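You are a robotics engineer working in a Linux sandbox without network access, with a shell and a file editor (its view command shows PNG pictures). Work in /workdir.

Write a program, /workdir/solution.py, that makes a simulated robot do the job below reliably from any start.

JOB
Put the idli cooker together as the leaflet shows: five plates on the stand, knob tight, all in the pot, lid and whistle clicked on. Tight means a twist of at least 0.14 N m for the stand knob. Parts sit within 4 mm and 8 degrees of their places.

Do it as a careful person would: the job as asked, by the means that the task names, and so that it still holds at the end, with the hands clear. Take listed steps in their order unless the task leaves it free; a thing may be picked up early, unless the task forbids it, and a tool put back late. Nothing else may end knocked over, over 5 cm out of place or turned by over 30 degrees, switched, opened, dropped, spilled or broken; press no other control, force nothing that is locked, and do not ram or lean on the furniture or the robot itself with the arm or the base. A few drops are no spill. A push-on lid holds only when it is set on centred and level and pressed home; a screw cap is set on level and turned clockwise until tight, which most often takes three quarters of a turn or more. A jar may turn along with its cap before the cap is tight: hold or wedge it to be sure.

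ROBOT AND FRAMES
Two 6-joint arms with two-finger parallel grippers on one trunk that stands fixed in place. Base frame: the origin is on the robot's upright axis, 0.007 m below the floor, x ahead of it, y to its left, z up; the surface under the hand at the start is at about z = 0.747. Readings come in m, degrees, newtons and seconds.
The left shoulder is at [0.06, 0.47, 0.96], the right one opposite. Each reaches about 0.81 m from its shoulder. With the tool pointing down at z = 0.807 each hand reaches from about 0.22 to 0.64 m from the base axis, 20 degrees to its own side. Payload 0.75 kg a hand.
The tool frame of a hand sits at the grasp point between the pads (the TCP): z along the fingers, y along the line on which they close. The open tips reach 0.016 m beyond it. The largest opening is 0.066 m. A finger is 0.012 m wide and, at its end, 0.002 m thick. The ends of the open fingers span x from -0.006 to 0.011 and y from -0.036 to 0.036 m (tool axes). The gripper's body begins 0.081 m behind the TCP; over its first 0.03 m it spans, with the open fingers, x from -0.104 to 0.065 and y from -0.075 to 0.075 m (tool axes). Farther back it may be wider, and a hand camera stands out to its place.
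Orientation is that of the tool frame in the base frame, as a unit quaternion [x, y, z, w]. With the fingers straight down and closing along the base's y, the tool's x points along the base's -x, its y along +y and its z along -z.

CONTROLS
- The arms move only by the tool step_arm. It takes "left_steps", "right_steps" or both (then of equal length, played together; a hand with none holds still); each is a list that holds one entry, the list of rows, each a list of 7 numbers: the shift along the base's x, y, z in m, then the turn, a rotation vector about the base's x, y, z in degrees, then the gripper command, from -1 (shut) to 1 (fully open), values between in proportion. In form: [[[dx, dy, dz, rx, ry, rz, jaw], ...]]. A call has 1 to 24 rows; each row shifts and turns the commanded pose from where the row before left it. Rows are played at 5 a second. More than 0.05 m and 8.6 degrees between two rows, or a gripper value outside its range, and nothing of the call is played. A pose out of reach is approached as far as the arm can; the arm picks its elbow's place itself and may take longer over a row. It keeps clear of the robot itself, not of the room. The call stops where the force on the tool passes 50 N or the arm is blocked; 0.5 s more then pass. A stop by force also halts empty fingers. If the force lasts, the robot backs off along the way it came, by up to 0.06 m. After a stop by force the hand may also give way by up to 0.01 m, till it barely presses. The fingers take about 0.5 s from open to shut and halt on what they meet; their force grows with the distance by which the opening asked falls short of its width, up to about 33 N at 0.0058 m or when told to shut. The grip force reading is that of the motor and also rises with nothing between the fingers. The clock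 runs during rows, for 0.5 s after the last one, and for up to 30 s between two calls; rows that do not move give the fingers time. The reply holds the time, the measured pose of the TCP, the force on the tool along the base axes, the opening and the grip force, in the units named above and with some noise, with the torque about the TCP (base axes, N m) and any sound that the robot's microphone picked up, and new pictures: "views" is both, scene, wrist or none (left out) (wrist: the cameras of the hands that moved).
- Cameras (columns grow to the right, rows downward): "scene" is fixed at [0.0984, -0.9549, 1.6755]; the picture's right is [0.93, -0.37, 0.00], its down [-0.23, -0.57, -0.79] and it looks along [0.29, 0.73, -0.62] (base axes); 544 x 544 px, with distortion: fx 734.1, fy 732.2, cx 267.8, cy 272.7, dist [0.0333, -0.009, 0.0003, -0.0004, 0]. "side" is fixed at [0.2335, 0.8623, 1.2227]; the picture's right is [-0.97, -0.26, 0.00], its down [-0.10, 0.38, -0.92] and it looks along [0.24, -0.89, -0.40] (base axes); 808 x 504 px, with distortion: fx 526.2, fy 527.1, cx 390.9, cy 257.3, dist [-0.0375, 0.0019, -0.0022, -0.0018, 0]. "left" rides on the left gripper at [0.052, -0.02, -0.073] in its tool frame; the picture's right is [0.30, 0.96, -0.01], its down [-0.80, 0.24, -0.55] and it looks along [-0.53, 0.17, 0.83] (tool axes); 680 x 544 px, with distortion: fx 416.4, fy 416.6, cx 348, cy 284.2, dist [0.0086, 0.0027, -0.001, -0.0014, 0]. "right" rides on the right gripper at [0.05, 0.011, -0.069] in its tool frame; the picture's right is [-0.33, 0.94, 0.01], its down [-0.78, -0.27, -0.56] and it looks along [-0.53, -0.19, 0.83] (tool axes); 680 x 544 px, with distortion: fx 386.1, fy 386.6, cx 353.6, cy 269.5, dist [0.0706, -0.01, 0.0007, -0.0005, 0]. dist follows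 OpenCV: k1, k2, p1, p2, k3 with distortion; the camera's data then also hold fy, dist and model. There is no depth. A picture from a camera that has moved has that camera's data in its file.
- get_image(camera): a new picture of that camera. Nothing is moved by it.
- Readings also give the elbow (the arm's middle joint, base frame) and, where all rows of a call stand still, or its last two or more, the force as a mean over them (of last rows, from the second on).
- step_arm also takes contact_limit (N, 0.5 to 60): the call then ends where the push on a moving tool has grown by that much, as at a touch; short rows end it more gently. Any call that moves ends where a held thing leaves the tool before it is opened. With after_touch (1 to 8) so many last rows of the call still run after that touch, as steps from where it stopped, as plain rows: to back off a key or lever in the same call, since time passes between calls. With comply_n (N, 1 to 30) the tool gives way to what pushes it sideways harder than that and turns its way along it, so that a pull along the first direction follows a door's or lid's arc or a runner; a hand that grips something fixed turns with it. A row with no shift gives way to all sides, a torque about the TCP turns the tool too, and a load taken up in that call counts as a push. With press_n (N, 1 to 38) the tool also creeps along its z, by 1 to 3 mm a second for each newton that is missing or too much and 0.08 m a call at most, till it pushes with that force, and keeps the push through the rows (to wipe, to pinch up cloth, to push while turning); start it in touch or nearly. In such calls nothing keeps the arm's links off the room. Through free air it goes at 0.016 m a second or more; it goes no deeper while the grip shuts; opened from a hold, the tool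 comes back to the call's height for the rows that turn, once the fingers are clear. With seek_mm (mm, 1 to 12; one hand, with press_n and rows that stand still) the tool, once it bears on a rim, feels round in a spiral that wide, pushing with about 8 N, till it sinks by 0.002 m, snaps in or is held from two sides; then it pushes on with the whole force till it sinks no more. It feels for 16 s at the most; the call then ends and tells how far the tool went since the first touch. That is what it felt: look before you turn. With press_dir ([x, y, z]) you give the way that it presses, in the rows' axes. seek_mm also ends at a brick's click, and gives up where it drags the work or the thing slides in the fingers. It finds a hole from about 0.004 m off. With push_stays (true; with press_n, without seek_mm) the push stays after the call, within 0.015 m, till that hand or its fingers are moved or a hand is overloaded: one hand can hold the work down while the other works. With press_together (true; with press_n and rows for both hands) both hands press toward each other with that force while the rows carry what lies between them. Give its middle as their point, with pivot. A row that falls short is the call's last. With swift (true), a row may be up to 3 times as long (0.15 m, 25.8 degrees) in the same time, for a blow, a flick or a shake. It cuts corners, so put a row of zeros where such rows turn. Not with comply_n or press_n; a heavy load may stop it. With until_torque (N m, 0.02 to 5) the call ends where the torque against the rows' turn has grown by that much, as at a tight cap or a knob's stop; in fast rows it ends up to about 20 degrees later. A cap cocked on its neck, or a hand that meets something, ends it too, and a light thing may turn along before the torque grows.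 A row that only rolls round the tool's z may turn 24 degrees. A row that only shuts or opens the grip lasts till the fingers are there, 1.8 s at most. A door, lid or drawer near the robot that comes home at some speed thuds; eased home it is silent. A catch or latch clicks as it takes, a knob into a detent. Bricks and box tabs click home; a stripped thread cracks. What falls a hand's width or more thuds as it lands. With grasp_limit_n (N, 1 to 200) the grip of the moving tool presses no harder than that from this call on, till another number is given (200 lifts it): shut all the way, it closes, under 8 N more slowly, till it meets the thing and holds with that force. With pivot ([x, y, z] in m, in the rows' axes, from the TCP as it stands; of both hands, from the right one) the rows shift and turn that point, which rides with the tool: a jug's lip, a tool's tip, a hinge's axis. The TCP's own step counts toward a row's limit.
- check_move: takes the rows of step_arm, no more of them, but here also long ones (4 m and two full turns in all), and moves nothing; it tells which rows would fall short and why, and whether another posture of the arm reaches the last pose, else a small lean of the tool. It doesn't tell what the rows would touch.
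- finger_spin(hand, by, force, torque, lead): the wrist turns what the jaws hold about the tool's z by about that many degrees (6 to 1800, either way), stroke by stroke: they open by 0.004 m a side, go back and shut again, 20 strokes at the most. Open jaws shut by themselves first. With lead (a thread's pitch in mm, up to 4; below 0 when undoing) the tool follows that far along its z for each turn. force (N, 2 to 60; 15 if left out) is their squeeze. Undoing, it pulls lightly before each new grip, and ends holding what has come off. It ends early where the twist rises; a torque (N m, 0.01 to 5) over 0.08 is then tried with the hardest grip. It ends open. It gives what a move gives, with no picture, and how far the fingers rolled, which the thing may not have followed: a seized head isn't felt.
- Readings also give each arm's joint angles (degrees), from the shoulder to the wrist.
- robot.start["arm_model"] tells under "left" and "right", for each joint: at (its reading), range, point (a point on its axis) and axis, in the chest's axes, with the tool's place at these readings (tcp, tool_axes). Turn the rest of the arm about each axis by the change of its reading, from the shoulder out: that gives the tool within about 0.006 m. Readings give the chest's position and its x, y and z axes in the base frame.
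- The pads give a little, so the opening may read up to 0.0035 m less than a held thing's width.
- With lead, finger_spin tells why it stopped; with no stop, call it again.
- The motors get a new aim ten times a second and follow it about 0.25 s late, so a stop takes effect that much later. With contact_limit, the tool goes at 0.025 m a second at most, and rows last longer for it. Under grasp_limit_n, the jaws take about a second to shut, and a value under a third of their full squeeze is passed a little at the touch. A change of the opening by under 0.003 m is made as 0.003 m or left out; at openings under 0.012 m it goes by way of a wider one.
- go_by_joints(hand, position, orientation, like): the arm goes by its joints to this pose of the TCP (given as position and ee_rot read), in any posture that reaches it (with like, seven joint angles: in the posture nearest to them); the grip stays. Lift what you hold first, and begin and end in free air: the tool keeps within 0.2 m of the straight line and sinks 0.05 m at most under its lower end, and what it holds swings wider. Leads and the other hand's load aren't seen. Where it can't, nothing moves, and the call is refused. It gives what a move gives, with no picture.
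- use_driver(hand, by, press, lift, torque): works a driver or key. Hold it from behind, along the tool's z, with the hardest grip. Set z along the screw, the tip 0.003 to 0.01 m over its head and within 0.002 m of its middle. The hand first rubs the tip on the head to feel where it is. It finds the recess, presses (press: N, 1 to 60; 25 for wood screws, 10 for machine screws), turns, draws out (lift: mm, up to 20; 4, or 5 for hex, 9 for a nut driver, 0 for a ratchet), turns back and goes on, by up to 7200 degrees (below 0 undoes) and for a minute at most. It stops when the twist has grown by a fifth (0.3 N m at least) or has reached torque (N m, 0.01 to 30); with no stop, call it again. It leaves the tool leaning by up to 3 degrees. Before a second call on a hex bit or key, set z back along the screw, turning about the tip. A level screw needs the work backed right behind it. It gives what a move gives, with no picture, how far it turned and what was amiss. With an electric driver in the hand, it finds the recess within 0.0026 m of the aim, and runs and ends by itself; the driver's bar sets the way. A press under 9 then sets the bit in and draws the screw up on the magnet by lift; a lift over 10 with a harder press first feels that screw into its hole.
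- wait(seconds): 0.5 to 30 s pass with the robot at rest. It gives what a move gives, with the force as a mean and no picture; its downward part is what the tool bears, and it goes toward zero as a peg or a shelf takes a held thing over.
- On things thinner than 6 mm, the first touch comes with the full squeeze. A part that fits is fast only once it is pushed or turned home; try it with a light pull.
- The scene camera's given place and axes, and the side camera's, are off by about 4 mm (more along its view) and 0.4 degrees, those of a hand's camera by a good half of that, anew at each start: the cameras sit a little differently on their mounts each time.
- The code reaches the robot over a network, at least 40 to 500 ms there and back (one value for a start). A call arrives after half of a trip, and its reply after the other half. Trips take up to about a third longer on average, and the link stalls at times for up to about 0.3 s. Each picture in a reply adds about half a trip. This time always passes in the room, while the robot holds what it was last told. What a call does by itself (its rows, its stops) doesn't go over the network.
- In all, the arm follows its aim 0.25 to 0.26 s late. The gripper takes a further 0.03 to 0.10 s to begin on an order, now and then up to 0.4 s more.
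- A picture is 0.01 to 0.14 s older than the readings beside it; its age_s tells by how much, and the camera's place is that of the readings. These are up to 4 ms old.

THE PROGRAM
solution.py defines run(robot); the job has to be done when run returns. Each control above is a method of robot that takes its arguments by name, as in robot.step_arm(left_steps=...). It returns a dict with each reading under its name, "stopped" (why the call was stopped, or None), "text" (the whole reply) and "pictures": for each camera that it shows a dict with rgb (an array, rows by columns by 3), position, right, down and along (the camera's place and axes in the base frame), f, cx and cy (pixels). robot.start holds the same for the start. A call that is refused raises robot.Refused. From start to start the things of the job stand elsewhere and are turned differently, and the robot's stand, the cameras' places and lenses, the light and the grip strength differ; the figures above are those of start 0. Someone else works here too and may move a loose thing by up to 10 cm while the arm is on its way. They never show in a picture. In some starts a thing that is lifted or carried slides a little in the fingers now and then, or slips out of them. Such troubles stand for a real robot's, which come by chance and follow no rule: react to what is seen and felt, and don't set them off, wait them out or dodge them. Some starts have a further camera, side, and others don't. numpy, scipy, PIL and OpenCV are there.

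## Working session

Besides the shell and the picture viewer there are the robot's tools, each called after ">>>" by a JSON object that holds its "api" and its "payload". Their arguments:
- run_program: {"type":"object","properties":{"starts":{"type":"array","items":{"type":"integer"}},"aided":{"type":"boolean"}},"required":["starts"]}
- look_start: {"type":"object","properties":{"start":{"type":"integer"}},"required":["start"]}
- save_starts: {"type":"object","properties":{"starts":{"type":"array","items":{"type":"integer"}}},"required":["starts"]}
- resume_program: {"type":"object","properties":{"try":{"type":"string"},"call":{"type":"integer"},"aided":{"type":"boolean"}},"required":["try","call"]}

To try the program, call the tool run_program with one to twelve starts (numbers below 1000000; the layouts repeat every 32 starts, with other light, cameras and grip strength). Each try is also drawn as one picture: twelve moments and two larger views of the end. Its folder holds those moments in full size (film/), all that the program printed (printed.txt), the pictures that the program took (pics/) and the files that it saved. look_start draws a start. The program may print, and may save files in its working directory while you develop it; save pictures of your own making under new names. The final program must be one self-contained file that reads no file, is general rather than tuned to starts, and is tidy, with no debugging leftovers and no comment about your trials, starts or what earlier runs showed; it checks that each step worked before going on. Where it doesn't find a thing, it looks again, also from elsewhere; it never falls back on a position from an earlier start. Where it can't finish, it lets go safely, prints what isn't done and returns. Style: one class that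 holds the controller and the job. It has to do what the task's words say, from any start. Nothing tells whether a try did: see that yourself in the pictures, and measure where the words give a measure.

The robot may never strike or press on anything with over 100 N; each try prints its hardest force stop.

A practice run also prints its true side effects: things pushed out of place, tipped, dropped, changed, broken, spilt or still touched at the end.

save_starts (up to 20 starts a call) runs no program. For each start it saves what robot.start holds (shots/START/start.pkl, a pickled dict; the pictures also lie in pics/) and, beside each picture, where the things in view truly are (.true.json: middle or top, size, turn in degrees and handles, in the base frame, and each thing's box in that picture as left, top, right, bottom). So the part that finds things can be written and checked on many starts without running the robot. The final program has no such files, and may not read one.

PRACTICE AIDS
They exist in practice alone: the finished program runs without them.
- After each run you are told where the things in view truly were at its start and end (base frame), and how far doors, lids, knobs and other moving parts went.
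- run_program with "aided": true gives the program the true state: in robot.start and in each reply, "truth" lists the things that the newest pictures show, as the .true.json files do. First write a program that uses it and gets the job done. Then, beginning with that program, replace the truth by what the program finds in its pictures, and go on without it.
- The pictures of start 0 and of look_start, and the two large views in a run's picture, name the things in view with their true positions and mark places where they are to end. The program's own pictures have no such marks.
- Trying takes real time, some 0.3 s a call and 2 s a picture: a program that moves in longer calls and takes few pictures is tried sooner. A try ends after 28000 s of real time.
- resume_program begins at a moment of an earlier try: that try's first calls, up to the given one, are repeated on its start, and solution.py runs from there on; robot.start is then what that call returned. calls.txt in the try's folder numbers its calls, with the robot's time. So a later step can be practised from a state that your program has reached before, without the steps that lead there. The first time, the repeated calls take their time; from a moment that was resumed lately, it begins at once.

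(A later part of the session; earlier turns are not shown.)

```bash
cd /workdir && cat src/p5_job.py
```

```text
    # ------------------------------------------------------------ handling

    def grasp(self, arm, thing, grip):
        """Grips the thing with the tool at that pose in the thing's frame."""
        _, opening, arm.width = self.grips(thing)
        planned = thing.pose @ grip
        self.make_way(arm)
        self.travel(arm, raised(planned, HOVER))
        self.set_opening(arm, FULL_OPENING)
        if not self.sight(self.look(arm), thing):
            raise self.astray(thing, "isn't where it was")
        goal = thing.pose @ grip
        if apart(goal, planned) > 0.015 or abs(gap(goal, planned)[5]) > 15 * DEG:
            raise self.astray(thing, "has moved")
        self.set_opening(arm, opening)
        self.settle(arm, raised(goal, 0.028), 1.5 * MM)
        if self.lower(arm, raised(goal, MM), 3.5 * MM):
            if gap(self.tool(arm), goal)[2] > 7 * MM:
                raise self.astray(thing, "is in the fingers' way")
            goal[2, 3] = self.tool(arm)[2, 3] + 3 * MM
            self.ease(arm)
        self.settle(arm, goal)
        self.set_opening(arm, 0)
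        if abs(arm.opening - arm.width) > MM + 0.1 * arm.width:
            self.set_opening(arm, opening)
            raise self.astray(thing, "isn't between the fingers")
        miss = (inv(self.tool(arm)) @ thing.pose @ grip)[:3, 3]
        arm.held, arm.grip = thing, frame(miss * [1, 0, 1]) @ inv(grip)

    def take(self, arm, thing, grip):
        """Grips the thing and lifts it, away from what stands close."""
        self.grasp(arm, thing, grip)
        shifts = np.vstack([np.zeros(3), circle(8 * MM, 0, 8)])
        room = self.room(frame(shifts) @ thing.pose, self.skin(thing), self.others(thing))
        self.straight(arm, frame(shifts[np.minimum(room, 0.01).argmax()]) @ raised(thing.pose @ grip, 0.028), 0.04)
        self.check_hold(arm)

    def check_grip(self, arm):
        """Measures how the held thing sits in the fingers. Gives the picture of what lies beyond it."""
        view, thing = self.look(arm), arm.held
        self.check_hold(arm)
        face = self.face(thing)
        self.move(thing, self.tool(arm) @ arm.grip)
        if face.kind in PLAY:
            fits = [match(view, face.kind, raised(face.pose, -slid * MM), self.scale, spread_of(*PLAY[face.kind]), 3 * MM)
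                    for slid in (0, 4, 8, 12)]
            best = max((fit for fit in fits if fit and fit.sure), key=lambda fit: fit.count, default=None)
            if best:
                self.move(thing, best.pose @ inv(face.pose) @ thing.pose)
                arm.grip = inv(self.tool(arm)) @ thing.pose
        if thing is not self.lid:
            outline = cv2.convexHull(project(view, apply(thing.pose, self.skin(thing))).astype(np.int32))
            cv2.fillConvexPoly(view.clear, outline, 0)
        return view

    def let_go(self, arm, rise=HOVER):
        """Opens the hand and draws it up."""
        thing, arm.held = arm.held, None
        self.ease(arm)
        self.move(thing, self.tool(arm) @ arm.grip)
        self.set_opening(arm, self.grips(thing)[1])
        self.straight(arm, raised(self.tool(arm), rise), 0.06)
        self.set_opening(arm, FULL_OPENING)

    def put_down(self, arm, pose):
        """Sets what the hand holds on the board."""
        thing = arm.held
        self.travel(arm, raised(pose, 0.028) @ inv(arm.grip))
        self.check_grip(arm)
        goal = pose @ inv(arm.grip)
        self.settle(arm, raised(goal, 0.02), 2 * MM)
        self.lower(arm, raised(goal, -0.016))
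        if gap(self.tool(arm), goal)[2] > 0.016:
            raise RuntimeError(f"something is under the {thing.kind}")
        self.let_go(arm)
        self.move(thing, upright([*thing.pose[:2, 3], self.board], yaw_of(thing.pose)))
        if not self.sight(self.look(arm), thing):
            self.search(thing)

    def shift(self, thing):
        """Moves the thing toward a spot where the left hand can work on it. Tells whether there was a way."""
        cost, *plan = self.plan_shift(thing)
        if cost < np.inf:
            grip, pose, arm = plan
            self.take(arm, thing, grip)
            self.put_down(arm, pose)
        return cost < np.inf

    def bring(self, thing, bearable=4 * MM):
        """Passes the thing on till it stands handy for the left hand, as far as there is room."""
        for _ in range(4):
            if self.unease(thing, thing.pose[:2, 3]) < bearable or not self.shift(thing):
                break

    def fetch(self, thing, base, poses, tilts=(0,)):
        """Gets the thing into the left hand, fit for one of the poses on the base. Gives that pose's turn."""
        for most in (2, 3, 5, 9):
            cost, grip, pose = self.plan_fit(thing, base, poses, tilts)
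            if cost < most or not self.shift(thing) and cost < np.inf:
                self.take(self.left, thing, grip)
                return yaw_of(pose)
        raise RuntimeError(f"the {thing.kind} can't be taken")

    def take_upright(self, thing):
        """Grips the thing, by what is on top of it, with the left hand upright."""
        grips = self.grips(thing, (0,))[0]
        self.grasp(self.left, thing, grips[abs(joints_for(self.left, thing.pose @ grips)[:, 5]).argmin()])

    def over(self, base, height, turn):
        """The tool pose that has what the left hand holds upright on the base's axis."""
        return upright(base.pose[:3, 3] + [0, 0, height * self.scale], turn) @ inv(self.left.grip)

    def height_on(self, base):
        """How high on the base the foot of what the left hand holds is, at the parts' nominal size."""
        return ((self.tool(self.left) @ self.left.grip)[2, 3] - base.pose[2, 3]) / self.scale

    def aim(self, base, face=None):
        """Measures the held thing and its base in one picture."""
        whole = base.base or base
        was = whole.pose
        if not self.sight(self.check_grip(self.left), whole, face) or apart(whole.pose, was) > 0.02:
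            raise self.astray(whole, "isn't where it was")

    def line_up(self, base, top, turn, face=None):
        """Brings what the left hand holds just over the top of the base, aiming by sight."""
        self.travel(self.left, self.over(base, top + 0.025, turn))
        for clearance in (0.012, 0.005):
            self.aim(base, face)
            self.settle(self.left, self.over(base, top + clearance, turn), clearance / 10)

    def attach(self, part, base, seat):
        part.base = base
        base.parts.append(part)
        self.move(part, upright(base.pose[:3, 3] + [0, 0, seat * self.scale], yaw_of(part.pose)))

    def detach(self, part):
        part.base.parts.pop()
        part.base = None

    def recover(self):
        """Frees the hands after a setback and finds what has gone astray."""
        for arm in self.arms:
            if arm.eased:
                self.ease(arm)
                self.straight(arm, raised(self.tool(arm), 0.025), 0.04)
            self.check_hold(arm)
            if arm.held:
                cost, _, pose = self.plan_drop(arm, arm.held, inv(arm.grip)[None], np.zeros(1))
                if cost == np.inf:
                    raise RuntimeError(f"there is no room to put the {arm.held.kind} down")
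                self.put_down(arm, pose)
        while self.strays:
            thing = self.strays[-1]
            if not (thing.kind == "plate" and apart(thing.pose, self.stand.pose) < 0.01 and self.threaded(thing)):
                self.move(thing, upright([*thing.pose[:2, 3], self.floor(thing.pose[:2, 3])], yaw_of(thing.pose)))
                self.search(thing)
            self.strays.pop()

    # ----------------------------------------------------------------- job

    def make_room(self):
        """Brings the stand to a handy spot once there is one, and the small parts out of the plates' way."""
        stand = self.stand
        if self.stack and (self.unease(stand, self.free_spots(stand)[0]) < -4 * MM).any():
            self.bring(stand)
        stays = self.stack and self.unease(stand, stand.pose[:2, 3]) < 4 * MM
        for thing in (self.knob, self.whistle):
            if apart(thing.pose, stand.pose) < (SPACINGS[thing.kind]["stand"] - 5 * MM if stays else 0.08) * self.scale:
                self.shift(thing)

    def plan_plate(self, plate, turns):
        """Plans the plate's way onto the rod, at one of these turns against the plate below."""
        poses = upright(self.stand.pose[:3, 3] + [0, 0, ROD_TOP - 0.03], yaw_of(self.face(self.stand).pose) + turns)
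        return self.plan_fit(plate, self.stand, poses, TILTS)

    def next_plate(self):
        """The plate that is most in the stand's way or frees the best spot for it; once the stand
        is settled, the farthest, which is easiest to get at while the stack is low."""
        def urgency(plate):
            xy = plate.pose[:2, 3]
            return (30 * min(apart(plate.pose, self.stand.pose), 0.133 * self.scale) + max(0.06 - self.inset(xy), 0)
                    + max(self.unease(self.stand, xy, plate), 0) + 0.3 * np.clip(self.in_lane(self.stand, xy), 0, 0.06))
        loose = [plate for plate in self.plates if not plate.base]
        if self.stack and self.unease(self.stand, self.stand.pose[:2, 3]) < 4 * MM:
            return max(loose, key=lambda plate: norm(plate.pose[:2, 3] - self.left.shoulder[:2]))
        return min(loose, key=urgency)

    def thread_plate(self, count):
        """Puts plates on the stand till it holds that many."""
        arm, stand = self.left, self.stand
        while len(self.stack) < count:
            self.make_room()
            plate = self.next_plate()
            turns = np.array([STAGGER]) if self.stack else TURNS
            if self.plan_plate(plate, turns)[0] > 2.5 and self.shift(plate):
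                self.make_room()
            cost, grip, pose = self.plan_plate(plate, turns)
            if cost > 3.5 and self.stack:
                cost, grip, pose = self.plan_plate(plate, STAGGER * np.array([1, 3, 5]))
            if cost == np.inf:
                self.shift(stand)
                raise RuntimeError("the plate can't be taken to the stand")
            if not self.stack:
                self.locate(stand)
            self.take(arm, plate, grip)
            seat, turn = FIRST_SEAT + PLATE_STEP * len(self.stack), yaw_of(pose)
            self.travel(arm, self.over(stand, ROD_TOP + 0.022, turn))
            self.settle(arm, self.over(stand, ROD_TOP + 0.01, turn), 2 * MM)
            self.check_grip(arm)
            self.settle(arm, self.over(stand, ROD_TOP - 0.004, turn))
            if self.lower(arm, self.over(stand, ROD_TOP - 0.024, turn)):
                raise self.astray(stand, "isn't under the plate's hub")
            seated = self.lower(arm, self.over(stand, max(seat - 8 * MM, PALM_CLEAR), turn), 4 * MM)
            if self.stack and not seated:
                raise self.astray(stand, "isn't under the plate")
            self.let_go(arm, max(ROD_TOP + 0.01 - self.height_on(stand), HOVER))
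            if not self.threaded(plate):
                self.astray(stand, "")
                raise self.astray(plate, "isn't on the stand")

    def threaded(self, plate):
        """Checks by sight that the plate lies on top of those on the stand."""
        seat = FIRST_SEAT + PLATE_STEP * len(self.stack)
        was = self.stand.pose
        self.attach(plate, self.stand, seat)
        self.stack.append(plate)
        for turn in (None, 0, 70):
            view = self.look(self.left) if turn is None else self.look_at(self.left, plate.pose[:3, 3], 0.2, turn * DEG)
            fit = view and self.spot(view, self.stand)
            if fit and apart(fit.pose, was) < 0.02 and abs(fit.pose[2, 3] - plate.pose[2, 3]) < 4 * MM:
                return self.sight(view, self.stand)
        self.detach(self.stack.pop())
        return False

    def screwing_pose(self):
        """The tool upright round the knob on the stand, rolled back for a full stroke."""
        top = self.stack[-1].pose[:3, 3]
        height = (KNOB_SEAT - FIRST_SEAT - 4 * PLATE_STEP + 0.014) * self.scale + PAD
        return frame(top + [0, 0, height], hand_axes(np.arctan2(*(top - self.left.shoulder)[1::-1]) + STROKE, 0.0))

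    def start_knob(self):
        """Sets the knob on the rod and gives it its first turn."""
        arm, stand = self.left, self.stand
        self.bring(stand)
        self.fetch(self.knob, stand, upright(stand.pose[:3, 3] + [0, 0, KNOB_SEAT], TURNS))
        turn = yaw_of(self.screwing_pose() @ arm.grip)
        self.line_up(stand, ROD_TOP, turn)
        if not self.lower(arm, self.over(stand, KNOB_SEAT - 4 * MM, turn)):
            raise self.astray(stand, "isn't under the knob")
        self.press(arm, 8)
        self.roll(arm, -STROKE, 13.5 * DEG)
        self.check_hold(arm)
        self.ease(arm)
        arm.held = None
        self.attach(self.knob, stand, KNOB_SEAT)
        self.set_opening(arm, self.grips(stand)[1])

    def tighten_knob(self):
        """Turns the knob stroke by stroke, bearing down so that the stand doesn't turn along."""
        arm, stand, top = self.left, self.stand, self.stack[-1]
        _, opening, width = self.grips(stand)
        if apart(self.tool(arm), top.pose) > 0.01:
            self.bring(stand)
            self.make_way(arm)
            self.travel(arm, raised(self.screwing_pose(), HOVER))
        force = 10
        for _ in range(15):
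            self.roll(arm, STROKE, 22 * DEG)
            was = top.pose
            if not self.sight(self.look(arm), stand) or apart(top.pose, was) > 0.02:
                raise self.astray(stand, "isn't where it was")
            if abs(gap(top.pose, was)[5]) > 10 * DEG:
                force = max(force + 4, 28)
            self.settle(arm, self.screwing_pose())
            self.set_opening(arm, 0)
            if abs(arm.opening - width) > 3 * MM:
                self.set_opening(arm, opening)
                self.detach(self.knob)
                raise self.astray(self.knob, "isn't on the rod")
            self.press(arm, min(force, 36))
            through = self.roll(arm, -STROKE, 13.5 * DEG, until_torque=1.5 * TIGHT if force > 10 else 0.5 * TIGHT)
            twist = np.mean([self.call("wait", seconds=0.5)["left_torque"][2] for _ in range(1 if through else 4)])
            self.ease(arm)
            self.set_opening(arm, opening)
            if not through and force > 10 and twist > TIGHT + FRICTION_TWIST:
                self.straight(arm, raised(self.tool(arm), HOVER))
                self.tight = True
                return
            force = force if through else max(force, 28)
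        raise RuntimeError("the knob doesn't get tight")

    def screw_knob(self):
        if not self.knob.base:
            self.start_knob()
        self.tighten_knob()

    def bring_pot(self):
        """Clears the pot's way and brings it to where the left hand can reach into it."""
        if self.unease(self.pot, self.pot.pose[:2, 3]) > 4 * MM:
            self.lane = self.plan_lane()
            for thing in (self.stand, self.whistle):
                if self.in_lane(thing, thing.pose[:2, 3]) > 0.015:
                    self.bring(thing)
            self.bring(self.pot, 0.02)
        if norm(self.pot.pose[:2, 3] - self.left.shoulder[:2]) > WORKING_REACH["pot"] + 0.035:
            self.shift(self.whistle)
            raise RuntimeError("the pot can't be brought close")
        self.lane = None
        self.locate(self.pot)

    def fill_pot(self):
        """Lowers the stand with its plates into the middle of the pot."""
        arm, pot, stand, top = self.left, self.pot, self.stand, self.stack[-1]
        if stand.base:
            self.detach(stand)
        if apart(stand.pose, pot.pose) > 0.02:
            self.bring_pot()
            turns = yaw_of(pot.pose) + TOP_TURN - yaw_of(top.pose) + yaw_of(stand.pose) + np.array([0, np.pi])
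            turn = self.fetch(stand, pot, upright(pot.pose[:3, 3] + [0, 0, RIM - 0.03], turns))
            self.travel(arm, self.over(pot, RIM + 0.022, turn))
            self.check_grip(arm)
            self.settle(arm, self.over(pot, RIM + 0.008, turn))
            if self.lower(arm, self.over(pot, 0.045, turn), 4 * MM):
                raise self.astray(pot, "isn't under the stand")
        else:
            turn = yaw_of(stand.pose)
            self.take_upright(stand)
        for height in (0.03, 0.012, 0.012, 0.012, 0.012):
            self.aim(pot)
            if arm.eased and apart(stand.pose, pot.pose) < 1.5 * MM:
                break
            self.ease(arm)
            self.settle(arm, self.over(pot, height, turn))
            if height < 0.02:
                self.lower(arm, self.over(pot, POT_FLOOR - 8 * MM, turn))
        self.let_go(arm)
        self.attach(stand, pot, POT_FLOOR)
        view = self.look(arm)
        rim = match(view, "pot", pot.pose, self.scale, spread_of(*LOOSENESS["pot"]))
        plate = match(view, "plate", top.pose, self.scale, spread_of(*LOOSENESS["plate"]))
        if not (rim and rim.sure and plate and plate.sure):
            raise self.astray(pot, "doesn't show the plates inside")
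        pot.pose, top.pose = rim.pose, plate.pose
        if apart(rim.pose, plate.pose) > 2.5 * MM:
            raise RuntimeError("the stand is off the pot's middle")

    def click_on(self, part, base, top, seat, face):
        """Sets the part on its base and presses till it snaps in."""
        arm = self.left
        if norm(self.pot.pose[:2, 3] - arm.shoulder[:2]) > WORKING_REACH["stand"]:
            self.bring(self.pot)
        turn = self.fetch(part, self.pot, upright(base.pose[:3, 3] + [0, 0, seat], TURNS), TILTS[:3 + (part is self.lid)])
        for _ in range(3):
            self.line_up(base, top, turn, face)
            snaps = self.snaps
            self.lower(arm, self.over(base, seat - 8 * MM, turn), 2 * MM)
            if self.snaps == snaps:
                self.press(arm, 36 if self.height_on(base) < seat + 5 * MM else 8)
            if self.snaps > snaps or self.holds_fast(base, seat, turn, face):
                self.let_go(arm)
                self.attach(part, base, seat)
                self.sight(self.look(arm), self.pot)
                return
        raise RuntimeError(f"the {part.kind} doesn't click on")

    def holds_fast(self, base, seat, turn, face):
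        """Pulls lightly at the held part and tells whether its base comes along."""
        arm = self.left
        self.ease(arm)
        self.straight(arm, raised(self.tool(arm), 0.016), 0.03)
        self.aim(base, face)
        return False

    def persist(self, step):
        """Tries a step till it is done, recovering from setbacks. Tells whether it was done."""
        for _ in range(7):
            try:
                self.recover()
                step()
                return True
            except (RuntimeError, self.robot.Refused) as setback:
                print(f"Setback: {setback}.")
        return False

    def work(self):
        steps = [("finding the parts", self.survey),
                 *((f"plate {count} on the stand", partial(self.thread_plate, count)) for count in range(1, 6)),
                 ("knob tight", self.screw_knob),
                 ("all in the pot", self.fill_pot),
                 ("lid clicked on", lambda: self.click_on(self.lid, self.pot, RIM, LID_SEAT, self.stack[-1])),
                 ("whistle clicked on", lambda: self.click_on(self.whistle, self.lid, PIN_TOP, WHISTLE_SEAT, self.lid))]
        while steps and self.persist(steps[0][1]):
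            steps.pop(0)
        self.strays.clear()
        for arm in self.arms:
            self.persist(partial(self.park, arm))
        print("Not done: " + ", ".join(what for what, _ in steps) + "." if steps else "The idli cooker is put together.")
```

```bash
cd /workdir && cat src/p2_vis.py src/p3_cal.py
```

```text
# ------------------------------------------------------------------ vision

def to_pixels(view, points):
    """Pixels of points given in the camera's frame."""
    depth = np.maximum(points[..., 2], 1e-3)
    x, y = points[..., 0] / depth, points[..., 1] / depth
    r = np.minimum(x * x + y * y, 3)
    k1, k2, p1, p2, k3 = view.dist
    radial = 1 + r * (k1 + r * (k2 + r * k3))
    a, b = np.clip(x, -2, 2), np.clip(y, -2, 2)
    return np.stack([x * radial + 2 * p1 * a * b + p2 * (r + 2 * a * a),
                     y * radial + p1 * (r + 2 * b * b) + 2 * p2 * a * b], -1) * view.focal + view.centre


def project(view, points):
    return to_pixels(view, apply(inv(view.pose), points))


def on_level(view, pixels, height):
    """Where the rays through the pixels meet the level plane at that height."""
    lens = np.array([[view.focal[0], 0, view.centre[0]], [0, view.focal[1], view.centre[1]], [0, 0, 1]])
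    flat = cv2.undistortPoints(np.array(pixels, float).reshape(-1, 1, 2), lens, view.dist).reshape(-1, 2)
    rays = np.c_[flat, np.ones(len(flat))] @ view.pose[:3, :3].T
    return view.pose[:3, 3] + rays * ((height - view.pose[2, 3]) / np.minimum(rays[:, 2], -1e-3))[:, None]


def dark_spots(rgb):
    """Column, row and size of each small dark spot on a lighter ground."""
    grey = rgb.astype(np.float32).mean(2)
    logs = np.log(grey + 12)
    sizes = (1.2, 1.7, 2.4, 3.4, 4.8, 6.8, 9.6)
    layers = []
    for size in sizes:
        soft = cv2.GaussianBlur(logs, (0, 0), size)
        xx, yy = cv2.Sobel(soft, -1, 2, 0, ksize=1), cv2.Sobel(soft, -1, 0, 2, ksize=1)
        xy = cv2.Sobel(soft, -1, 1, 1, ksize=3) / 4
        layers.append(size * size * ((xx + yy) / 2 - np.hypot((xx - yy) / 2, xy)))
    layers = np.array(layers)
    best = layers.max(0)
    spots = []
    for y, x in zip(*np.nonzero((best == cv2.dilate(best, np.ones((5, 5)))) & (best > 0.045))):
        size = sizes[layers[:, y, x].argmax()]
        r = int(size * 2.2 + 1.5)
        if not (r <= x < grey.shape[1] - r and r <= y < grey.shape[0] - r):
            continue
        patch = grey[y - r:y + r + 1, x - r:x + r + 1]
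        dy, dx = np.mgrid[-r:r + 1, -r:r + 1]
        reach = np.hypot(dx, dy)
        around = patch[(reach > r - 1) & (reach <= r + 0.3)]
        low, high = patch[reach <= size + 0.5].min(), np.median(around)
        if high < max(30, low + 5) or around.min() < low + 0.45 * (high - low):
            continue
        weight = np.clip((high - patch) / (high - low) - 0.3, 0, 0.5) * (reach <= r)
        spots.append([x + np.average(dx, weights=weight), y + np.average(dy, weights=weight), size])
    return np.array(spots).reshape(-1, 3)


def fit_pose(view, pose, points, pixels, normals, guess, spread, scale, soft=0.6, rounds=5):
    """Robustly moves a pose till its model points meet the pixels along the normals.

    Gives the pose, the misses in pixels and the information matrix of the fit."""
    steps = np.vstack([np.zeros(6), np.eye(6) * 1e-6])
    back = inv(view.pose)
    for _ in range(rounds + 1):
        seen = to_pixels(view, apply(back @ nudged(pose, steps), scale * points))
        misses = ((seen - pixels) * normals).sum(-1)
        slopes = (misses[1:] - misses[0]) / 1e-6
        weighted = slopes / (1 + (misses[0] / soft) ** 2) / PIXEL_NOISE**2
        info, last = weighted @ slopes.T, pose
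        pull = weighted @ misses[0] + gap(pose, guess) / spread**2
        pose = nudged(pose, -np.linalg.solve(info + np.diag(spread**-2.0), pull))
    return last, misses[0], info


def hole_marks(view, pose, scale, reach):
    """A plate's holes with the dark spots next to them, and which holes these are."""
    places = apply(pose, scale * HOLES)
    density = view.focal[0] / np.maximum(apply(inv(view.pose), places)[:, 2], 0.02)
    spots = np.vstack([view.spots, [0, 0, 0]])
    miss = norm(project(view, places)[:, None] - spots[:, :2], axis=2)
    size = np.maximum(HOLE_SIZES * density, 1.2)[:, None]
    miss[(spots[:, 2] > 2.1 * size) | (spots[:, 2] < 0.35 * size)] = np.inf
    hit = np.nonzero(miss.min(1) < np.maximum(reach * density, min(1.5, reach / (0.5 * MM))))[0]
    pixels = spots[miss.argmin(1)[hit], :2]
    return [np.repeat(HOLES[hit], 2, 0), np.repeat(pixels, 2, 0), np.tile(np.eye(2), (len(hit), 1))], hit


def match_holes(view, guess, scale, spread):
    """Fits a plate by its holes alone."""
    pose = guess
    for reach in (3.5 * MM, 2.5 * MM, 1.2 * MM):
        marks, hit = hole_marks(view, pose, scale, reach)
        if len(hit) < 4:
            return None
        density = view.focal[0] / norm(pose[:3, 3] - view.pose[:3, 3])
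        pose, misses, info = fit_pose(view, pose, *marks, guess, spread, scale, soft=reach * density / 2)
    return Record(pose=pose, info=info, holes=hole_marks(view, pose, scale, 0.35 * MM)[1], miss=misses.std())


def find_plates(view, floor, scale):
    """All plates in a picture, starting from their rows of three holes."""
    if len(view.spots) < 6:
        return []
    spots = on_level(view, view.spots[:, :2], floor + FACE)
    spots = spots[(norm(spots - view.pose[:3, 3], axis=1) < 0.5) & (spots[:, 0] < 0.8), :2]
    if len(spots) < 6:
        return []
    tree, guesses = cKDTree(spots), []
    for i, j in tree.query_pairs(24 * MM):
        middle, along = (spots[i] + spots[j]) / 2, spots[j] - spots[i]
        if norm(along) < 14 * MM or tree.query(middle)[0] > 1.3 * MM:
            continue
        for out in (along, -along):
            centre = middle - out * 41.8 / 18.2
            for row in (120 * DEG, 240 * DEG):
                pose = upright([*centre, floor], np.arctan2(out[1], out[0]) - row)
                size = norm(along) / (18.2 * MM)
                near, which = tree.query(apply(pose, size * HOLES[:8])[:, :2])
                if len(set(which[near < 14 * MM])) >= 5:
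                    eye = view.pose[:3, 3]
                    pose[:3, 3] = eye + (pose[:3, 3] + [0, 0, FACE] - eye) * scale / size - [0, 0, FACE]
                    guesses.append((np.minimum(near, 10 * MM).sum(), pose, np.r_[out, 0] / norm(out)))
    spread = np.r_[np.full(3, 0.03), np.full(3, 0.25)]
    plates = []
    for _, pose, along in sorted(guesses, key=lambda g: g[0])[:40]:
        if any(apart(pose, p.pose) < 0.1 and len(p.holes) >= 8 for p in plates):
            continue
        across, pivot = np.cross([0, 0, 1], along), pose[:3, 3] + [0, 0, FACE] + along * 41.8 * MM * scale
        leans = np.array([a * along + b * across for a in LEANS for b in LEANS])
        tries = frame(pivot, rot(leans)) @ frame(-pivot) @ pose
        near = cKDTree(view.spots[:, :2]).query(project(view, apply(tries, scale * HOLES)))[0]
        plate = match_holes(view, tries[np.minimum(near, 8).sum(1).argmin()], scale, spread)
        if plate and len(plate.holes) >= 7 and tilt_of(plate.pose) < 30 * DEG:
            plates.append(plate)
    kept = []
    for plate in sorted(plates, key=lambda p: p.miss - len(p.holes)):
        if all(apart(plate.pose, other.pose) > 0.06 for other in kept):
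            kept.append(plate)
    return kept


def colour_cast(rgb):
    """The camera's tint, from the lightest things in its picture that aren't burnt out."""
    colours = rgb[rgb.max(2) < 250] + 1.0
    light = colours[colours.min(1) >= np.percentile(colours.min(1), 80)]
    return np.median(light / light.mean(1, keepdims=True), axis=0)


def tones(rgb):
    """Channels in which steel, anything but black plastic, the whistle and the board stand out."""
    r, g, b = np.moveaxis(np.log(cv2.GaussianBlur(rgb.astype(np.float32), (0, 0), 0.8) + 25), 2, 0)
    return {"steel": np.minimum(r, np.minimum(g, b)), "light": np.maximum(r, g) + 1.5 * abs(g - r),
            "red": r - np.maximum(g, b), "green": g - np.maximum(r, (r + b) / 2)}


def sample(image, pixels):
    pixels = np.asarray(pixels, np.float32)
    return cv2.remap(image, pixels[..., 0], pixels[..., 1], cv2.INTER_LINEAR)


def outline_marks(view, pose, outlines, scale, reach):
    """Points on a round thing's outlines with the edge pixels next to them and their normals,
    and how many of its points are in sight."""
    marks, in_sight = [], 0
    for tone, sign, circles in outlines:
        points = np.vstack([circle(radius * MM, z * MM, 90) for radius, z in circles])
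        pixels = project(view, apply(pose, scale * points))
        normals = project(view, apply(pose @ upright([0, 0, 0], 0.01), scale * points)) - pixels
        normals = normals[:, ::-1] * [-1, 1] / (norm(normals, axis=1)[:, None] + 1e-9)
        span = np.clip(reach * view.focal[0] / norm(apply(pose, scale * points) - view.pose[:3, 3], axis=1), 2.5, 40)
        lines = pixels[:, None] + (np.linspace(-1, 1, 41) * span[:, None])[..., None] * normals[:, None]
        keep = sample(view.clear, lines).all(1)
        if len(circles) > 1:
            keep &= np.isin(np.arange(len(points)), cv2.convexHull(pixels.astype(np.float32), returnPoints=False))
        values = sign * sample(view.tones[tone], lines)
        slopes = (values[:, 2:] - values[:, :-2]) * 10 / span[:, None]
        best = (slopes * np.hanning(79)[20:-20])[:, 1:-1].argmax(1) + 1
        a, b, c = (slopes[np.arange(len(best)), best + k] for k in (-1, 0, 1))
        offset = (best - 19 + np.clip((a - c) / np.minimum(2 * (a + c - 2 * b), -1e-9), -1, 1)) * span / 20
        found = keep & (b > 0.025) & (b >= np.maximum(a, c))
        marks.append((points[found], (pixels + offset[:, None] * normals)[found], normals[found]))
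        in_sight += keep.sum()
    return [np.vstack(column) for column in zip(*marks)], in_sight


def turn_to_holes(view, pose, scale):
    """The turn about its axis that brings a plate's holes onto dark spots."""
    turns = np.arange(-180, 180, 2) * DEG
    tries = upright([0, 0, 0], turns)
    pixels = project(view, apply(pose @ tries, scale * HOLES[:8]))
    density = view.focal[0] / norm(pose[:3, 3] - view.pose[:3, 3])
    spots = view.spots[view.spots[:, 2] < 2.1 * max(HOLE_SIZES[0] * density, 1.2), :2]
    misses = cKDTree(np.vstack([spots, [-99, -99]])).query(pixels)[0] / (5 * MM * density)
    return tries[(np.minimum(misses**2, 1).sum(1) + 0.1 * abs(turns)).argmin()]


def match(view, kind, guess, scale, spread, slack=6 * MM):
    """Fits a thing to the edges near where its outlines should be, and a plate to its holes too."""
    pose = guess
    for stage, reach in enumerate((slack, slack * 0.6, 2.5 * MM, 1.2 * MM)):
        marks, in_sight = outline_marks(view, pose, OUTLINES[kind], scale, reach)
        edges = len(marks[0])
        if edges < 12:
            return None
        if kind == "plate" and stage > 0:
            if stage < 3:
                pose, guess = np.array([pose, guess]) @ turn_to_holes(view, pose, scale)
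            marks = [np.vstack([a] + 6 * [b]) for a, b in zip(marks, hole_marks(view, pose, scale, reach)[0])]
        density = view.focal[0] / norm(apply(pose, scale * marks[0]) - view.pose[:3, 3], axis=1).mean()
        pose, misses, info = fit_pose(view, pose, *marks, guess, spread, scale, soft=max(0.4, reach * density / 5))
    count = np.sum(abs(misses[:edges]) < max(0.7, 0.4 * MM * density))
    holes = hole_marks(view, pose, scale, 0.6 * MM)[1] if kind == "plate" else []
    sure = count >= max(LEAST_SHARE[kind] * in_sight, 36 - 6 * len(holes)) and (kind != "plate" or len(holes) >= 2)
    return Record(pose=pose, info=info / 30, holes=holes, count=count + 6 * len(holes), share=count / in_sight, sure=sure)


def handle_scores(view, pose, scale):
    """How well the pot's black handles show at every third degree of its turn."""
    bars = np.array([[92, y, 1, 0] for y in np.linspace(-16, 16, 7)]
                    + [[x, y, 0, 1] for x in (80, 85, 90) for y in (-21, 21)])
    turned = upright(pose[:3, 3], np.arange(0, 360, 3) * DEG)
    pixels = [project(view, apply(turned, np.c_[bars[:, :2] + aside * bars[:, 2:], np.full(13, 125)] * MM * scale))
              for aside in (-7.5, 0, 7.5)]
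    inner, bar, outer = (sample(view.tones["light"], p) for p in pixels)
    darker = np.clip(np.minimum(inner, outer) - bar, 0, 0.6) * sample(view.clear, pixels[1])
    return darker.reshape(2, 60, -1).sum((0, 2))


def ground_pixels(view, height):
    """The pixels that show the counter's cells at that height, and which cells are in sight."""
    pixels = project(view, np.dstack([GROUND, np.full(GROUND.shape[:2], height)]))
    return pixels, sample(view.clear, pixels) > 0


def find_rings(view, kind, floor, scale):
    """Likely places of a steel thing, from the circles in the picture."""
    score = 0
    for tone, sign, (*_, (radius, height)) in OUTLINES[kind][:2]:
        pixels, in_sight = ground_pixels(view, floor + height * MM * scale)
        flat = cv2.GaussianBlur(sample(view.tones[tone], pixels), (0, 0), 0.7)
        slope = cv2.Sobel(flat, -1, 1, 0) + 1j * cv2.Sobel(flat, -1, 0, 1)
        strength = abs(slope) / (abs(slope) + 0.25) * cv2.erode(in_sight.astype(np.uint8), np.ones((5, 5)))
        down, across = np.mgrid[-44:45, -44:45]
        ring = np.exp(-0.5 * (np.hypot(across, down) - radius * MM * scale / CELL) ** 2 / 0.7**2)
        for order, part in product((1, 3), (np.cos, np.sin)):
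            kernel = sign * ring / ring.sum() * part(order * np.arctan2(down, across))
            score += cv2.filter2D((strength * part(order * np.angle(slope))).astype(np.float32), -1, kernel)
    peaks = np.nonzero((score == cv2.dilate(score, np.ones((15, 15)))) & (score > 0.15))
    return [frame([*xy, floor]) for xy in GROUND[peaks][np.argsort(-score[peaks])[:5]]]


def find_blobs(view, kind, floor, scale):
    """Likely places of the black knob or the red whistle, from the patches in the picture."""
    tone, sign, circles = OUTLINES[kind][0]
    pixels, in_sight = ground_pixels(view, floor + 11 * MM)
    flat = -sign * sample(view.tones[tone], pixels)
    size = circles[1][0] * MM * scale / CELL
    reach = np.hypot(*np.mgrid[-18:19, -18:19]) / size
    inside = cv2.blur(flat, (int(size) | 1,) * 2)
    around = np.sort([np.roll(flat, (int(x), int(y)), (0, 1)) for x, y, _ in circle(2.1 * size, 0, 12).round()], 0)[-3]
    score = cv2.GaussianBlur(inside - around, (0, 0), size / 3) * cv2.erode(in_sight.astype(np.uint8), np.uint8(reach < 1))
    peaks = np.nonzero((score == cv2.dilate(score, np.ones((15, 15)))) & (score > 0.2))
    return [frame([*xy, floor]) for xy in GROUND[peaks][np.argsort(-score[peaks])[:12]]]


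def likely_places(view, kind, floor, scale):
    if kind in ("knob", "whistle"):
        return find_blobs(view, kind, floor, scale)
    by_holes = [plate.pose for plate in find_plates(view, floor, scale)] if kind == "plate" else []
    return by_holes + find_rings(view, kind, floor, scale)


def find_board(views, height, inside):
    """The outline of the green board that lies under the given points."""
    seen, green = np.zeros((2,) + GROUND.shape[:2])
    for view in views:
        pixels, in_sight = ground_pixels(view, height)
        in_sight &= norm(GROUND - view.pose[:2, 3], axis=2) < 1.5 * (view.pose[2, 3] - height)
        seen += in_sight
        green += in_sight & (sample(view.tones["green"], pixels) > 0.13)
    mask = cv2.morphologyEx(np.uint8(green > 0.55 * seen), cv2.MORPH_OPEN, np.ones((5, 5)))
    count, labels = cv2.connectedComponents(mask)
    patches = [GROUND[labels == label] for label in range(1, count)]
    near = [p for p in patches if len(p) > 150 and cKDTree(p).query(inside)[0].min() < 0.09]
    return cv2.convexHull(np.vstack(near or [inside]).astype(np.float32))[:, 0]


# ------------------------------------------------------------- calibration

def whitener(info, floor):
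    """Square root of an information matrix after adding independent noise."""
    capped = np.linalg.solve(np.eye(6) + info * floor**2, info)
    values, vectors = np.linalg.eigh((capped + capped.T) / 2)
    return np.sqrt(np.maximum(values, 0))[:, None] * vectors.T


def calibrate(arms, sightings, scale, board):
    """Adjusts the arms' faults, the parts' size, the board's height and the things' poses
    so that all sightings agree and most things lie flat. Gives the size and the height."""
    things = list({id(s.thing): s.thing for s in sightings}.values())
    index = {id(thing): i for i, thing in enumerate(things)}
    count = len(FAULT_SPREAD)
    first = len(arms) * count + 2
    steps = np.vstack([np.zeros(count + 1), np.eye(count + 1) * 1e-6])
    for soft in (30, 10, 4, 3, 3):
        size = first + 6 * len(things)
        normal, pull = np.zeros((size, size)), np.zeros(size)

        def add(columns, slopes, miss, robust=True):
            weight = 1 / (1 + miss @ miss / soft**2) if robust else 1
            normal[np.ix_(columns, columns)] += weight * slopes.T @ slopes
            pull[columns] += weight * slopes.T @ miss

        add([0, 1], np.diag([1 / 0.03, 1 / 0.02]), np.array([(scale - 1) / 0.03, 0]), False)
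        for number, arm in enumerate(arms):
            own = 2 + number * count + np.arange(count)
            add(own, np.diag(1 / FAULT_SPREAD), arm.faults / FAULT_SPREAD, False)
            seen = [s for s in sightings if s.arm is arm]
            if not seen:
                continue
            faults = (arm.faults + steps[:, 1:])[:, None]
            relative = np.array([s.relative for s in seen])
            relative = frame(relative[:, :3, 3] * (scale + steps[:, :1, None]), relative[:, :3, :3])
            poses = (true_tool(arm, np.array([s.q for s in seen]), faults)
                     @ nudged(np.array([s.mount for s in seen]), faults[..., :6]) @ relative)
            target = np.broadcast_to([s.thing.pose for s in seen], poses.shape)
            misses = gap(poses.reshape(-1, 4, 4), target.reshape(-1, 4, 4)).reshape(len(steps), -1, 6)
            for k, s in enumerate(seen):
                slopes = np.c_[(misses[1:, k] - misses[0, k]).T / 1e-6, -np.eye(6)]
                s.miss = s.weight @ misses[0, k]
                add(np.r_[0, own, first + 6 * index[id(s.thing)] + np.arange(6)], s.weight @ slopes, s.miss)
        for i, thing in enumerate(things):
            own = first + 6 * i + np.arange(6)
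            add(own, np.eye(6) * 3, np.zeros(6))
            add(own[3:5], np.eye(2) / (0.1 * DEG), np.array([-thing.pose[1, 2], thing.pose[0, 2]]) / (0.1 * DEG))
            add([1, own[2]], np.array([[-1, 1]]) / (0.2 * MM), np.array([thing.pose[2, 3] - board]) / (0.2 * MM))
        change = -np.linalg.solve(normal, pull)
        scale, board = scale + change[0], board + change[1]
        for number, arm in enumerate(arms):
            arm.faults = arm.faults + change[2 + number * count:][:count]
        for i, thing in enumerate(things):
            thing.pose = nudged(thing.pose, change[first + 6 * i:][:6])
    return scale, board
```

```bash
cd /workdir && cat dev/mk.sh dev/devbase.py dev/lib.py dev/common.py dev/ideal.py dev/v1.py
```

```text
#!/bin/bash
cd /workdir/dev
cat /workdir/src/p*.py /workdir/dev/devbase.py "$@" > /workdir/solution.py
if [ -n "$CP" ]; then python3 -c "
import base64,zlib,glob
f=glob.glob('/workdir/runs/$CP')[0]; import sys; print(f,file=sys.stderr)
print('STATE=%r'%base64.b64encode(zlib.compress(open(f,'rb').read())))" >> /workdir/solution.py; fi
python3 -m py_compile /workdir/solution.py


import pickle, traceback, time
class Dev(IdliCooker):
    def __init__(s, robot):
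        s.LOG=[]; s.tag='start'; s.out=open('out.txt','w'); s.truth={}; s.now=0
        np.set_printoptions(precision=1,suppress=True,linewidth=200)
        s.rec('start',{},robot.start)
        s.back=0.72
        super().__init__(robot)
    def say(s,*a): print('[%d t%.0f]'%(len(s.LOG)-1,s.now),*a,file=s.out); s.out.flush()
    def rec(s,name,kw,rep):
        d=dict(rep); d['pictures']={k:{a:(b if a!='rgb' else None) for a,b in v.items()} for k,v in rep.get('pictures',{}).items()}
        s.now=rep.get('time',s.now)
        if rep.get('truth'): s.truth=rep['truth']
        s.LOG.append(dict(name=name,kw=kw,rep=d,tag=s.tag))
        if hasattr(s,'arms'): s.LOG[-1]['aim']={a.name:(a.aim.copy(),a.slack.copy()) for a in s.arms}
        std=('stopped','text','time','truth','pictures','chest','arm_model','taken','stops so far')
        for k,v in rep.items():
            if not k.startswith(std+('left_','right_')) and 'joints allow' not in k: s.say('   !!',k,':',v)
        if rep.get('stopped'): s.say('   STOP',rep['stopped'])
    def call(s,control,**kw):
        rep=super().call(control,**kw); s.rec(control,kw,rep); return rep
    def view_of(s,arm,reply):
        v=super().view_of(arm,reply); v.k=len(s.LOG)-1
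        s.LOG[-1].setdefault('state',{})[arm.name]=dict(pose=v.pose,faults=arm.faults.copy(),scale=s.scale,board=s.board,tool=s.tool(arm))
        return v
    def save(s,name):
        st={k:v for k,v in s.__dict__.items() if k not in ('robot','LOG','out','views') and not callable(v)}
        pickle.dump(st,open('cp_%s_%d.pkl'%(name,len(s.LOG)-1),'wb'))
def run(robot):
    if 'STATE' in globals():
        import base64,zlib
        d=Dev.__new__(Dev); d.__dict__.update(pickle.loads(zlib.decompress(base64.b64decode(STATE))))
        d.robot=robot; d.LOG=[]; d.views=[]; d.out=open('out.txt','w'); d.resumed=True; d.rec('start',{},robot.start)
        np.set_printoptions(precision=1,suppress=True,linewidth=200)
    else: d=Dev(robot); d.resumed=False
    try: main(d)
    except Exception: d.say(traceback.format_exc()); print(traceback.format_exc()[-400:])
    finally: pickle.dump(d.LOG,open('log.pkl','wb')); d.out.close()
KIND={'idli plate':'plate','idli stand':'stand','stand knob':'knob','whistle':'whistle','idli pot lid':'lid','idli pot':'pot'}
import os
os.environ['OMP_NUM_THREADS']='1'; os.environ['OPENBLAS_NUM_THREADS']='1'
from common import *
_s=''.join(open(_f).read() for _f in sorted(glob.glob('/workdir/src/p*.py'))); open('/tmp/all.py','w').write(_s); exec(compile(_s,'/tmp/all.py','exec'))
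np.set_printoptions(linewidth=220,suppress=True,precision=2)
def mkview(p):
    rgb=p['rgb'] if p.get('rgb') is not None else rd(p['file'])
    T=frame(p['position'],rot(rotvec(np.array([p['right'],p['down'],p['along']]).T)))
    return Record(rgb=rgb,read=T,pose=T,focal=np.array([p['f'],p['fy']]),centre=np.array([p['cx'],p['cy']]),dist=np.array(p['dist'],float),spots=dark_spots(rgb))
KIND={'idli plate':'plate','idli stand':'stand','stand knob':'knob','whistle':'whistle','idli pot lid':'lid','idli pot':'pot'}
class Fake:
    def __init__(s,start): s.start=start
def replay(run,tags=None):
    """views with the run's last calibration, and the truth"""
    L=load(run)
    def rep(e): r=dict(e['rep']); r['pictures']={c:withrgb(p) for c,p in r['pictures'].items() if c in('left','right')}; return r
    d=IdliCooker(Fake(rep(L[0]))); V=[]; T={}
    for e in L:
        for h,st in e.get('state',{}).items(): getattr(d,h).faults=st['faults']; d.scale=st['scale']; d.board=st['board']
    for k,e in enumerate(L):
        for t in e['rep'].get('truth',[]):
            if t['name'] in KIND and t['name']!='idli plate': T[KIND[t['name']]]=t
            if t['name']=='green board': T['board']=t
        for h in e.get('state',{}):
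            if k and (tags is None or e['tag'].startswith(tags)):
                r=rep(e); d.read(r); v=d.view_of(getattr(d,h),r); v.tag=e['tag']; v.k=k; v.T=dict(T); v.truth=r.get('truth'); V.append(v)
    return d,V
def tguess(d,v,kind):
    t=v.T[kind]; return upright([*t['centre'][:2],t['foot_top_z'][0]-v.T['board']['foot_top_z'][1]+d.board],np.radians(t['yaw']))
def draw(v,pose,circles,scale,im=None,col=(255,0,255),z=1):
    im=v.rgb.copy() if im is None else im
    for r,h in circles:
        for p in project(v,apply(pose,scale*circle(r*MM,h*MM,60))): cv2.circle(im,(int((p[0]+.5)*z),int((p[1]+.5)*z)),1,col,-1)
    return im
def crop(v,pose,circles,scale,size=400,pad=1.25):
    px=project(v,apply(pose,scale*np.vstack([circle(r*MM,h*MM,30) for r,h in circles]))); c=(px.min(0)+px.max(0))/2; w=(px.max(0)-px.min(0)).max()*pad
    z=size/w; M=np.array([[z,0,size/2-c[0]*z],[0,z,size/2-c[1]*z]]); im=cv2.warpAffine(v.rgb,M,(size,size),flags=cv2.INTER_CUBIC)
    im=(255*(im/255.)**0.6).astype(np.uint8)
    for i,(r,h) in enumerate(circles):
        for p in project(v,apply(pose,scale*circle(r*MM,h*MM,40)))@M[:,:2].T+M[:,2]: cv2.circle(im,(int(round(p[0])),int(round(p[1]))),1,[(255,0,255),(0,255,255),(255,255,0),(0,0,255),(255,0,0)][i%5],-1)
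    return im
RUNS=['008_start%d'%s for s in (1,2,5,9,12,20,27,31)]+['007_start19']
import json,glob,pickle,numpy as np,cv2,os
def truth(s):
    T=[]
    for c in ('scene','side','left','right'):
        f=f'/workdir/shots/{s}/pics/000_{c}.true.json'
        if os.path.exists(f):
            for t in json.load(open(f))['things']:
                if not any(u['name']==t['name'] and u.get('centre')==t.get('centre') for u in T): T.append(t)
    return T
def start(s): return pickle.load(open(f'/workdir/shots/{s}/start.pkl','rb'))
def mosaic(ims,cols,out,scale=1.0):
    h=max(i.shape[0] for i in ims); w=max(i.shape[1] for i in ims)
    rows=(len(ims)+cols-1)//cols
    M=np.zeros((rows*h,cols*w,3),np.uint8)
    for k,i in enumerate(ims):
        if i.ndim==2: i=np.dstack([i]*3)
        M[k//cols*h:k//cols*h+i.shape[0],k%cols*w:k%cols*w+i.shape[1]]=i
    if scale!=1: M=cv2.resize(M,None,fx=scale,fy=scale,interpolation=cv2.INTER_AREA if scale<1 else cv2.INTER_CUBIC)
    cv2.imwrite(out,M[...,::-1])
def rd(f): return cv2.imread(f)[...,::-1].copy()
def pics(run,cam='*'): return sorted(glob.glob(f'/workdir/runs/{run}*/pics/*_{cam}.png'))
def load(run):
    d=glob.glob(f'/workdir/runs/{run}')[0]
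    L=pickle.load(open(d+'/log.pkl','rb'))
    files={c:sorted(glob.glob(d+f'/pics/*_{c}.png'),key=lambda f:int(os.path.basename(f).split('_')[0])) for c in ('left','right','scene','side')}
    for e in L:
        for c,p in e['rep']['pictures'].items():
            p['file']=files[c].pop(0) if files[c] else None
    return L
def withrgb(p):
    p=dict(p); p['rgb']=rd(p['file']); return p
from lib import *
import sys,time,io,contextlib,traceback
def layout(s):
    T=truth(s)
    if s<8: T=T+[t for t in truth(s+32) if not any(u['name']==t['name'] and norm(np.array(u['centre'][:2])-t['centre'][:2])<.06 for u in T if 'centre' in u) and 'centre' in t]
    return T
class Ideal(IdliCooker):
    def __init__(s,n,seed=0):
        st=start(n); super().__init__(Fake(st)); s.robot.Refused=EOFError; s.log=[]; s.n=n; s.rng=np.random.default_rng(seed+n); s.seed=seed
    def survey(s):
        T=layout(s.n); b=[t for t in T if t['name']=='green board'][0]; s.board=b['foot_top_z'][1]
        s.outline=apply(upright(b['centre'],np.radians(b['yaw'])),np.array([[1,1,0],[1,-1,0],[-1,-1,0],[-1,1,0]])*b['size']/2)[:,:2].astype(np.float32)
        for t in T:
            if t['name'] in KIND:
                free=[x for x in s.things if x.kind==KIND[t['name']] and x.pose is None]
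                if free: free[0].pose=upright([*t['centre'][:2],s.board],s.rng.uniform(0,6.28) if t['name']=='idli plate' else np.radians(t['yaw']))
        for t in s.things:
            if t.pose is None:
                t.pose=frame([.4,.2,s.board]); sp,room=s.free_spots(t); s.log.append('(+%s)'%t.kind)
                if not len(sp): t.pose=frame([.35,s.outline[:,1].max()+.03,s.board]); continue
                t.pose=frame([*sp[np.argmin(norm(sp-[.33,.25],axis=1))],s.board])
        s.park(s.right); s.lane=s.plan_lane()
    def tool(s,arm): return chain(arm,arm.q)[0]
    def trace(s,arm,poses,speed,**k):
        q=joints_for(arm,poses); arm.q=q[-1]
        if leeway(arm,q).min()<-2*DEG: s.log.append('!lee%.0f'%(leeway(arm,q).min()/DEG))
        s.top=poses[:,2,3].max()-poses[-1,2,3]
        pts=hand_points(arm.opening)
        if arm.held and speed>.07: pts=np.vstack([pts,apply(arm.grip,s.skin(arm.held))])
        r=s.room(poses,pts,s.others(arm.held)).min()
        if r<.002 and speed>.07: s.log.append('!room%.0f'%(r*1e3))
        return True
    def settle(s,arm,goal,within=0): s.straight(arm,goal,.01)
    def lower(s,arm,goal,step=0):
        f=sys._getframe(1); name=f.f_code.co_name; s.straight(arm,goal,.01)
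        if name=='put_down': s.straight(arm,raised(goal,.016),.01)
        return name in('put_down','start_knob') or name=='thread_plate' and step>0
    def press(s,arm,f): s.snaps+=1
    def roll(s,arm,a,st,**k): arm.q[5]=a; return not k
    def call(s,*a,**k): return {'left_torque':[0,0,1]}
    def set_opening(s,arm,o): arm.opening=o or arm.width
    def look(s,arm): return Record(clear=None)
    def sight(s,view,*a): return view is not None
    def spot(s,view,t): return Record(pose=s.face(t).pose)
    def check_grip(s,arm): s.move(arm.held,s.tool(arm)@arm.grip); return s.look(arm)
    def take(s,arm,t,g):
        q=joints_for(arm,t.pose@g); s.log.append('%s:%s%d'%(arm.name[0].upper(),t.kind[:2],round(np.arccos(-g[2,2])/DEG))); super().take(arm,t,g)
    def put_down(s,arm,pose):
        r=s.route(arm,raised(pose,.028)@inv(arm.grip)); h=0 if r is None else r[:,2,3].max()-r[-1,2,3]
        s.log[-1]+='>'+('^%d'%round(h*100) if h>.01 else ''); super().put_down(arm,pose)
import lib
lib.match=lambda view,kind,guess,*a:Record(pose=guess,sure=True)
def one(a):
    n,seed=a; t0=time.time(); d=Ideal(n,seed); o=io.StringIO()
    with contextlib.redirect_stdout(o):
        try: d.work()
        except Exception: print(traceback.format_exc()[-500:])
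    m=list(dict.fromkeys(o.getvalue().replace('The idli cooker is put together.','').strip().split('\n')))
    return '%d %ds %s %s'%(n,time.time()-t0,' '.join(d.log).replace('L:','')[:150],' '.join(m)[:(500 if 'File' in o.getvalue() else 110)])
if __name__=='__main__':
    from multiprocessing import Pool
    with Pool(2) as p:
        for r in p.imap(one,[(n,int(sys.argv[2]) if len(sys.argv)>2 else 0) for n in eval(sys.argv[1])]):
            if len(sys.argv)<4 or '!' in r or 'Set' in r or 'File' in r: print(r,flush=True)
import sys
from common import *
tag=sys.argv[1]; runs=sys.argv[2].split(','); cols=int(sys.argv[3]); sc=float(sys.argv[4]); sel=eval(sys.argv[5]) if len(sys.argv)>5 else slice(None)
ims=[]
for r in runs:
    L=load(r)
    x=[rd(p['file']) for e in L if e['tag']==tag for c,p in e['rep']['pictures'].items() if c in('left','right')]
    ims+=x[sel]
mosaic(ims,cols,'m0.png',sc)
```

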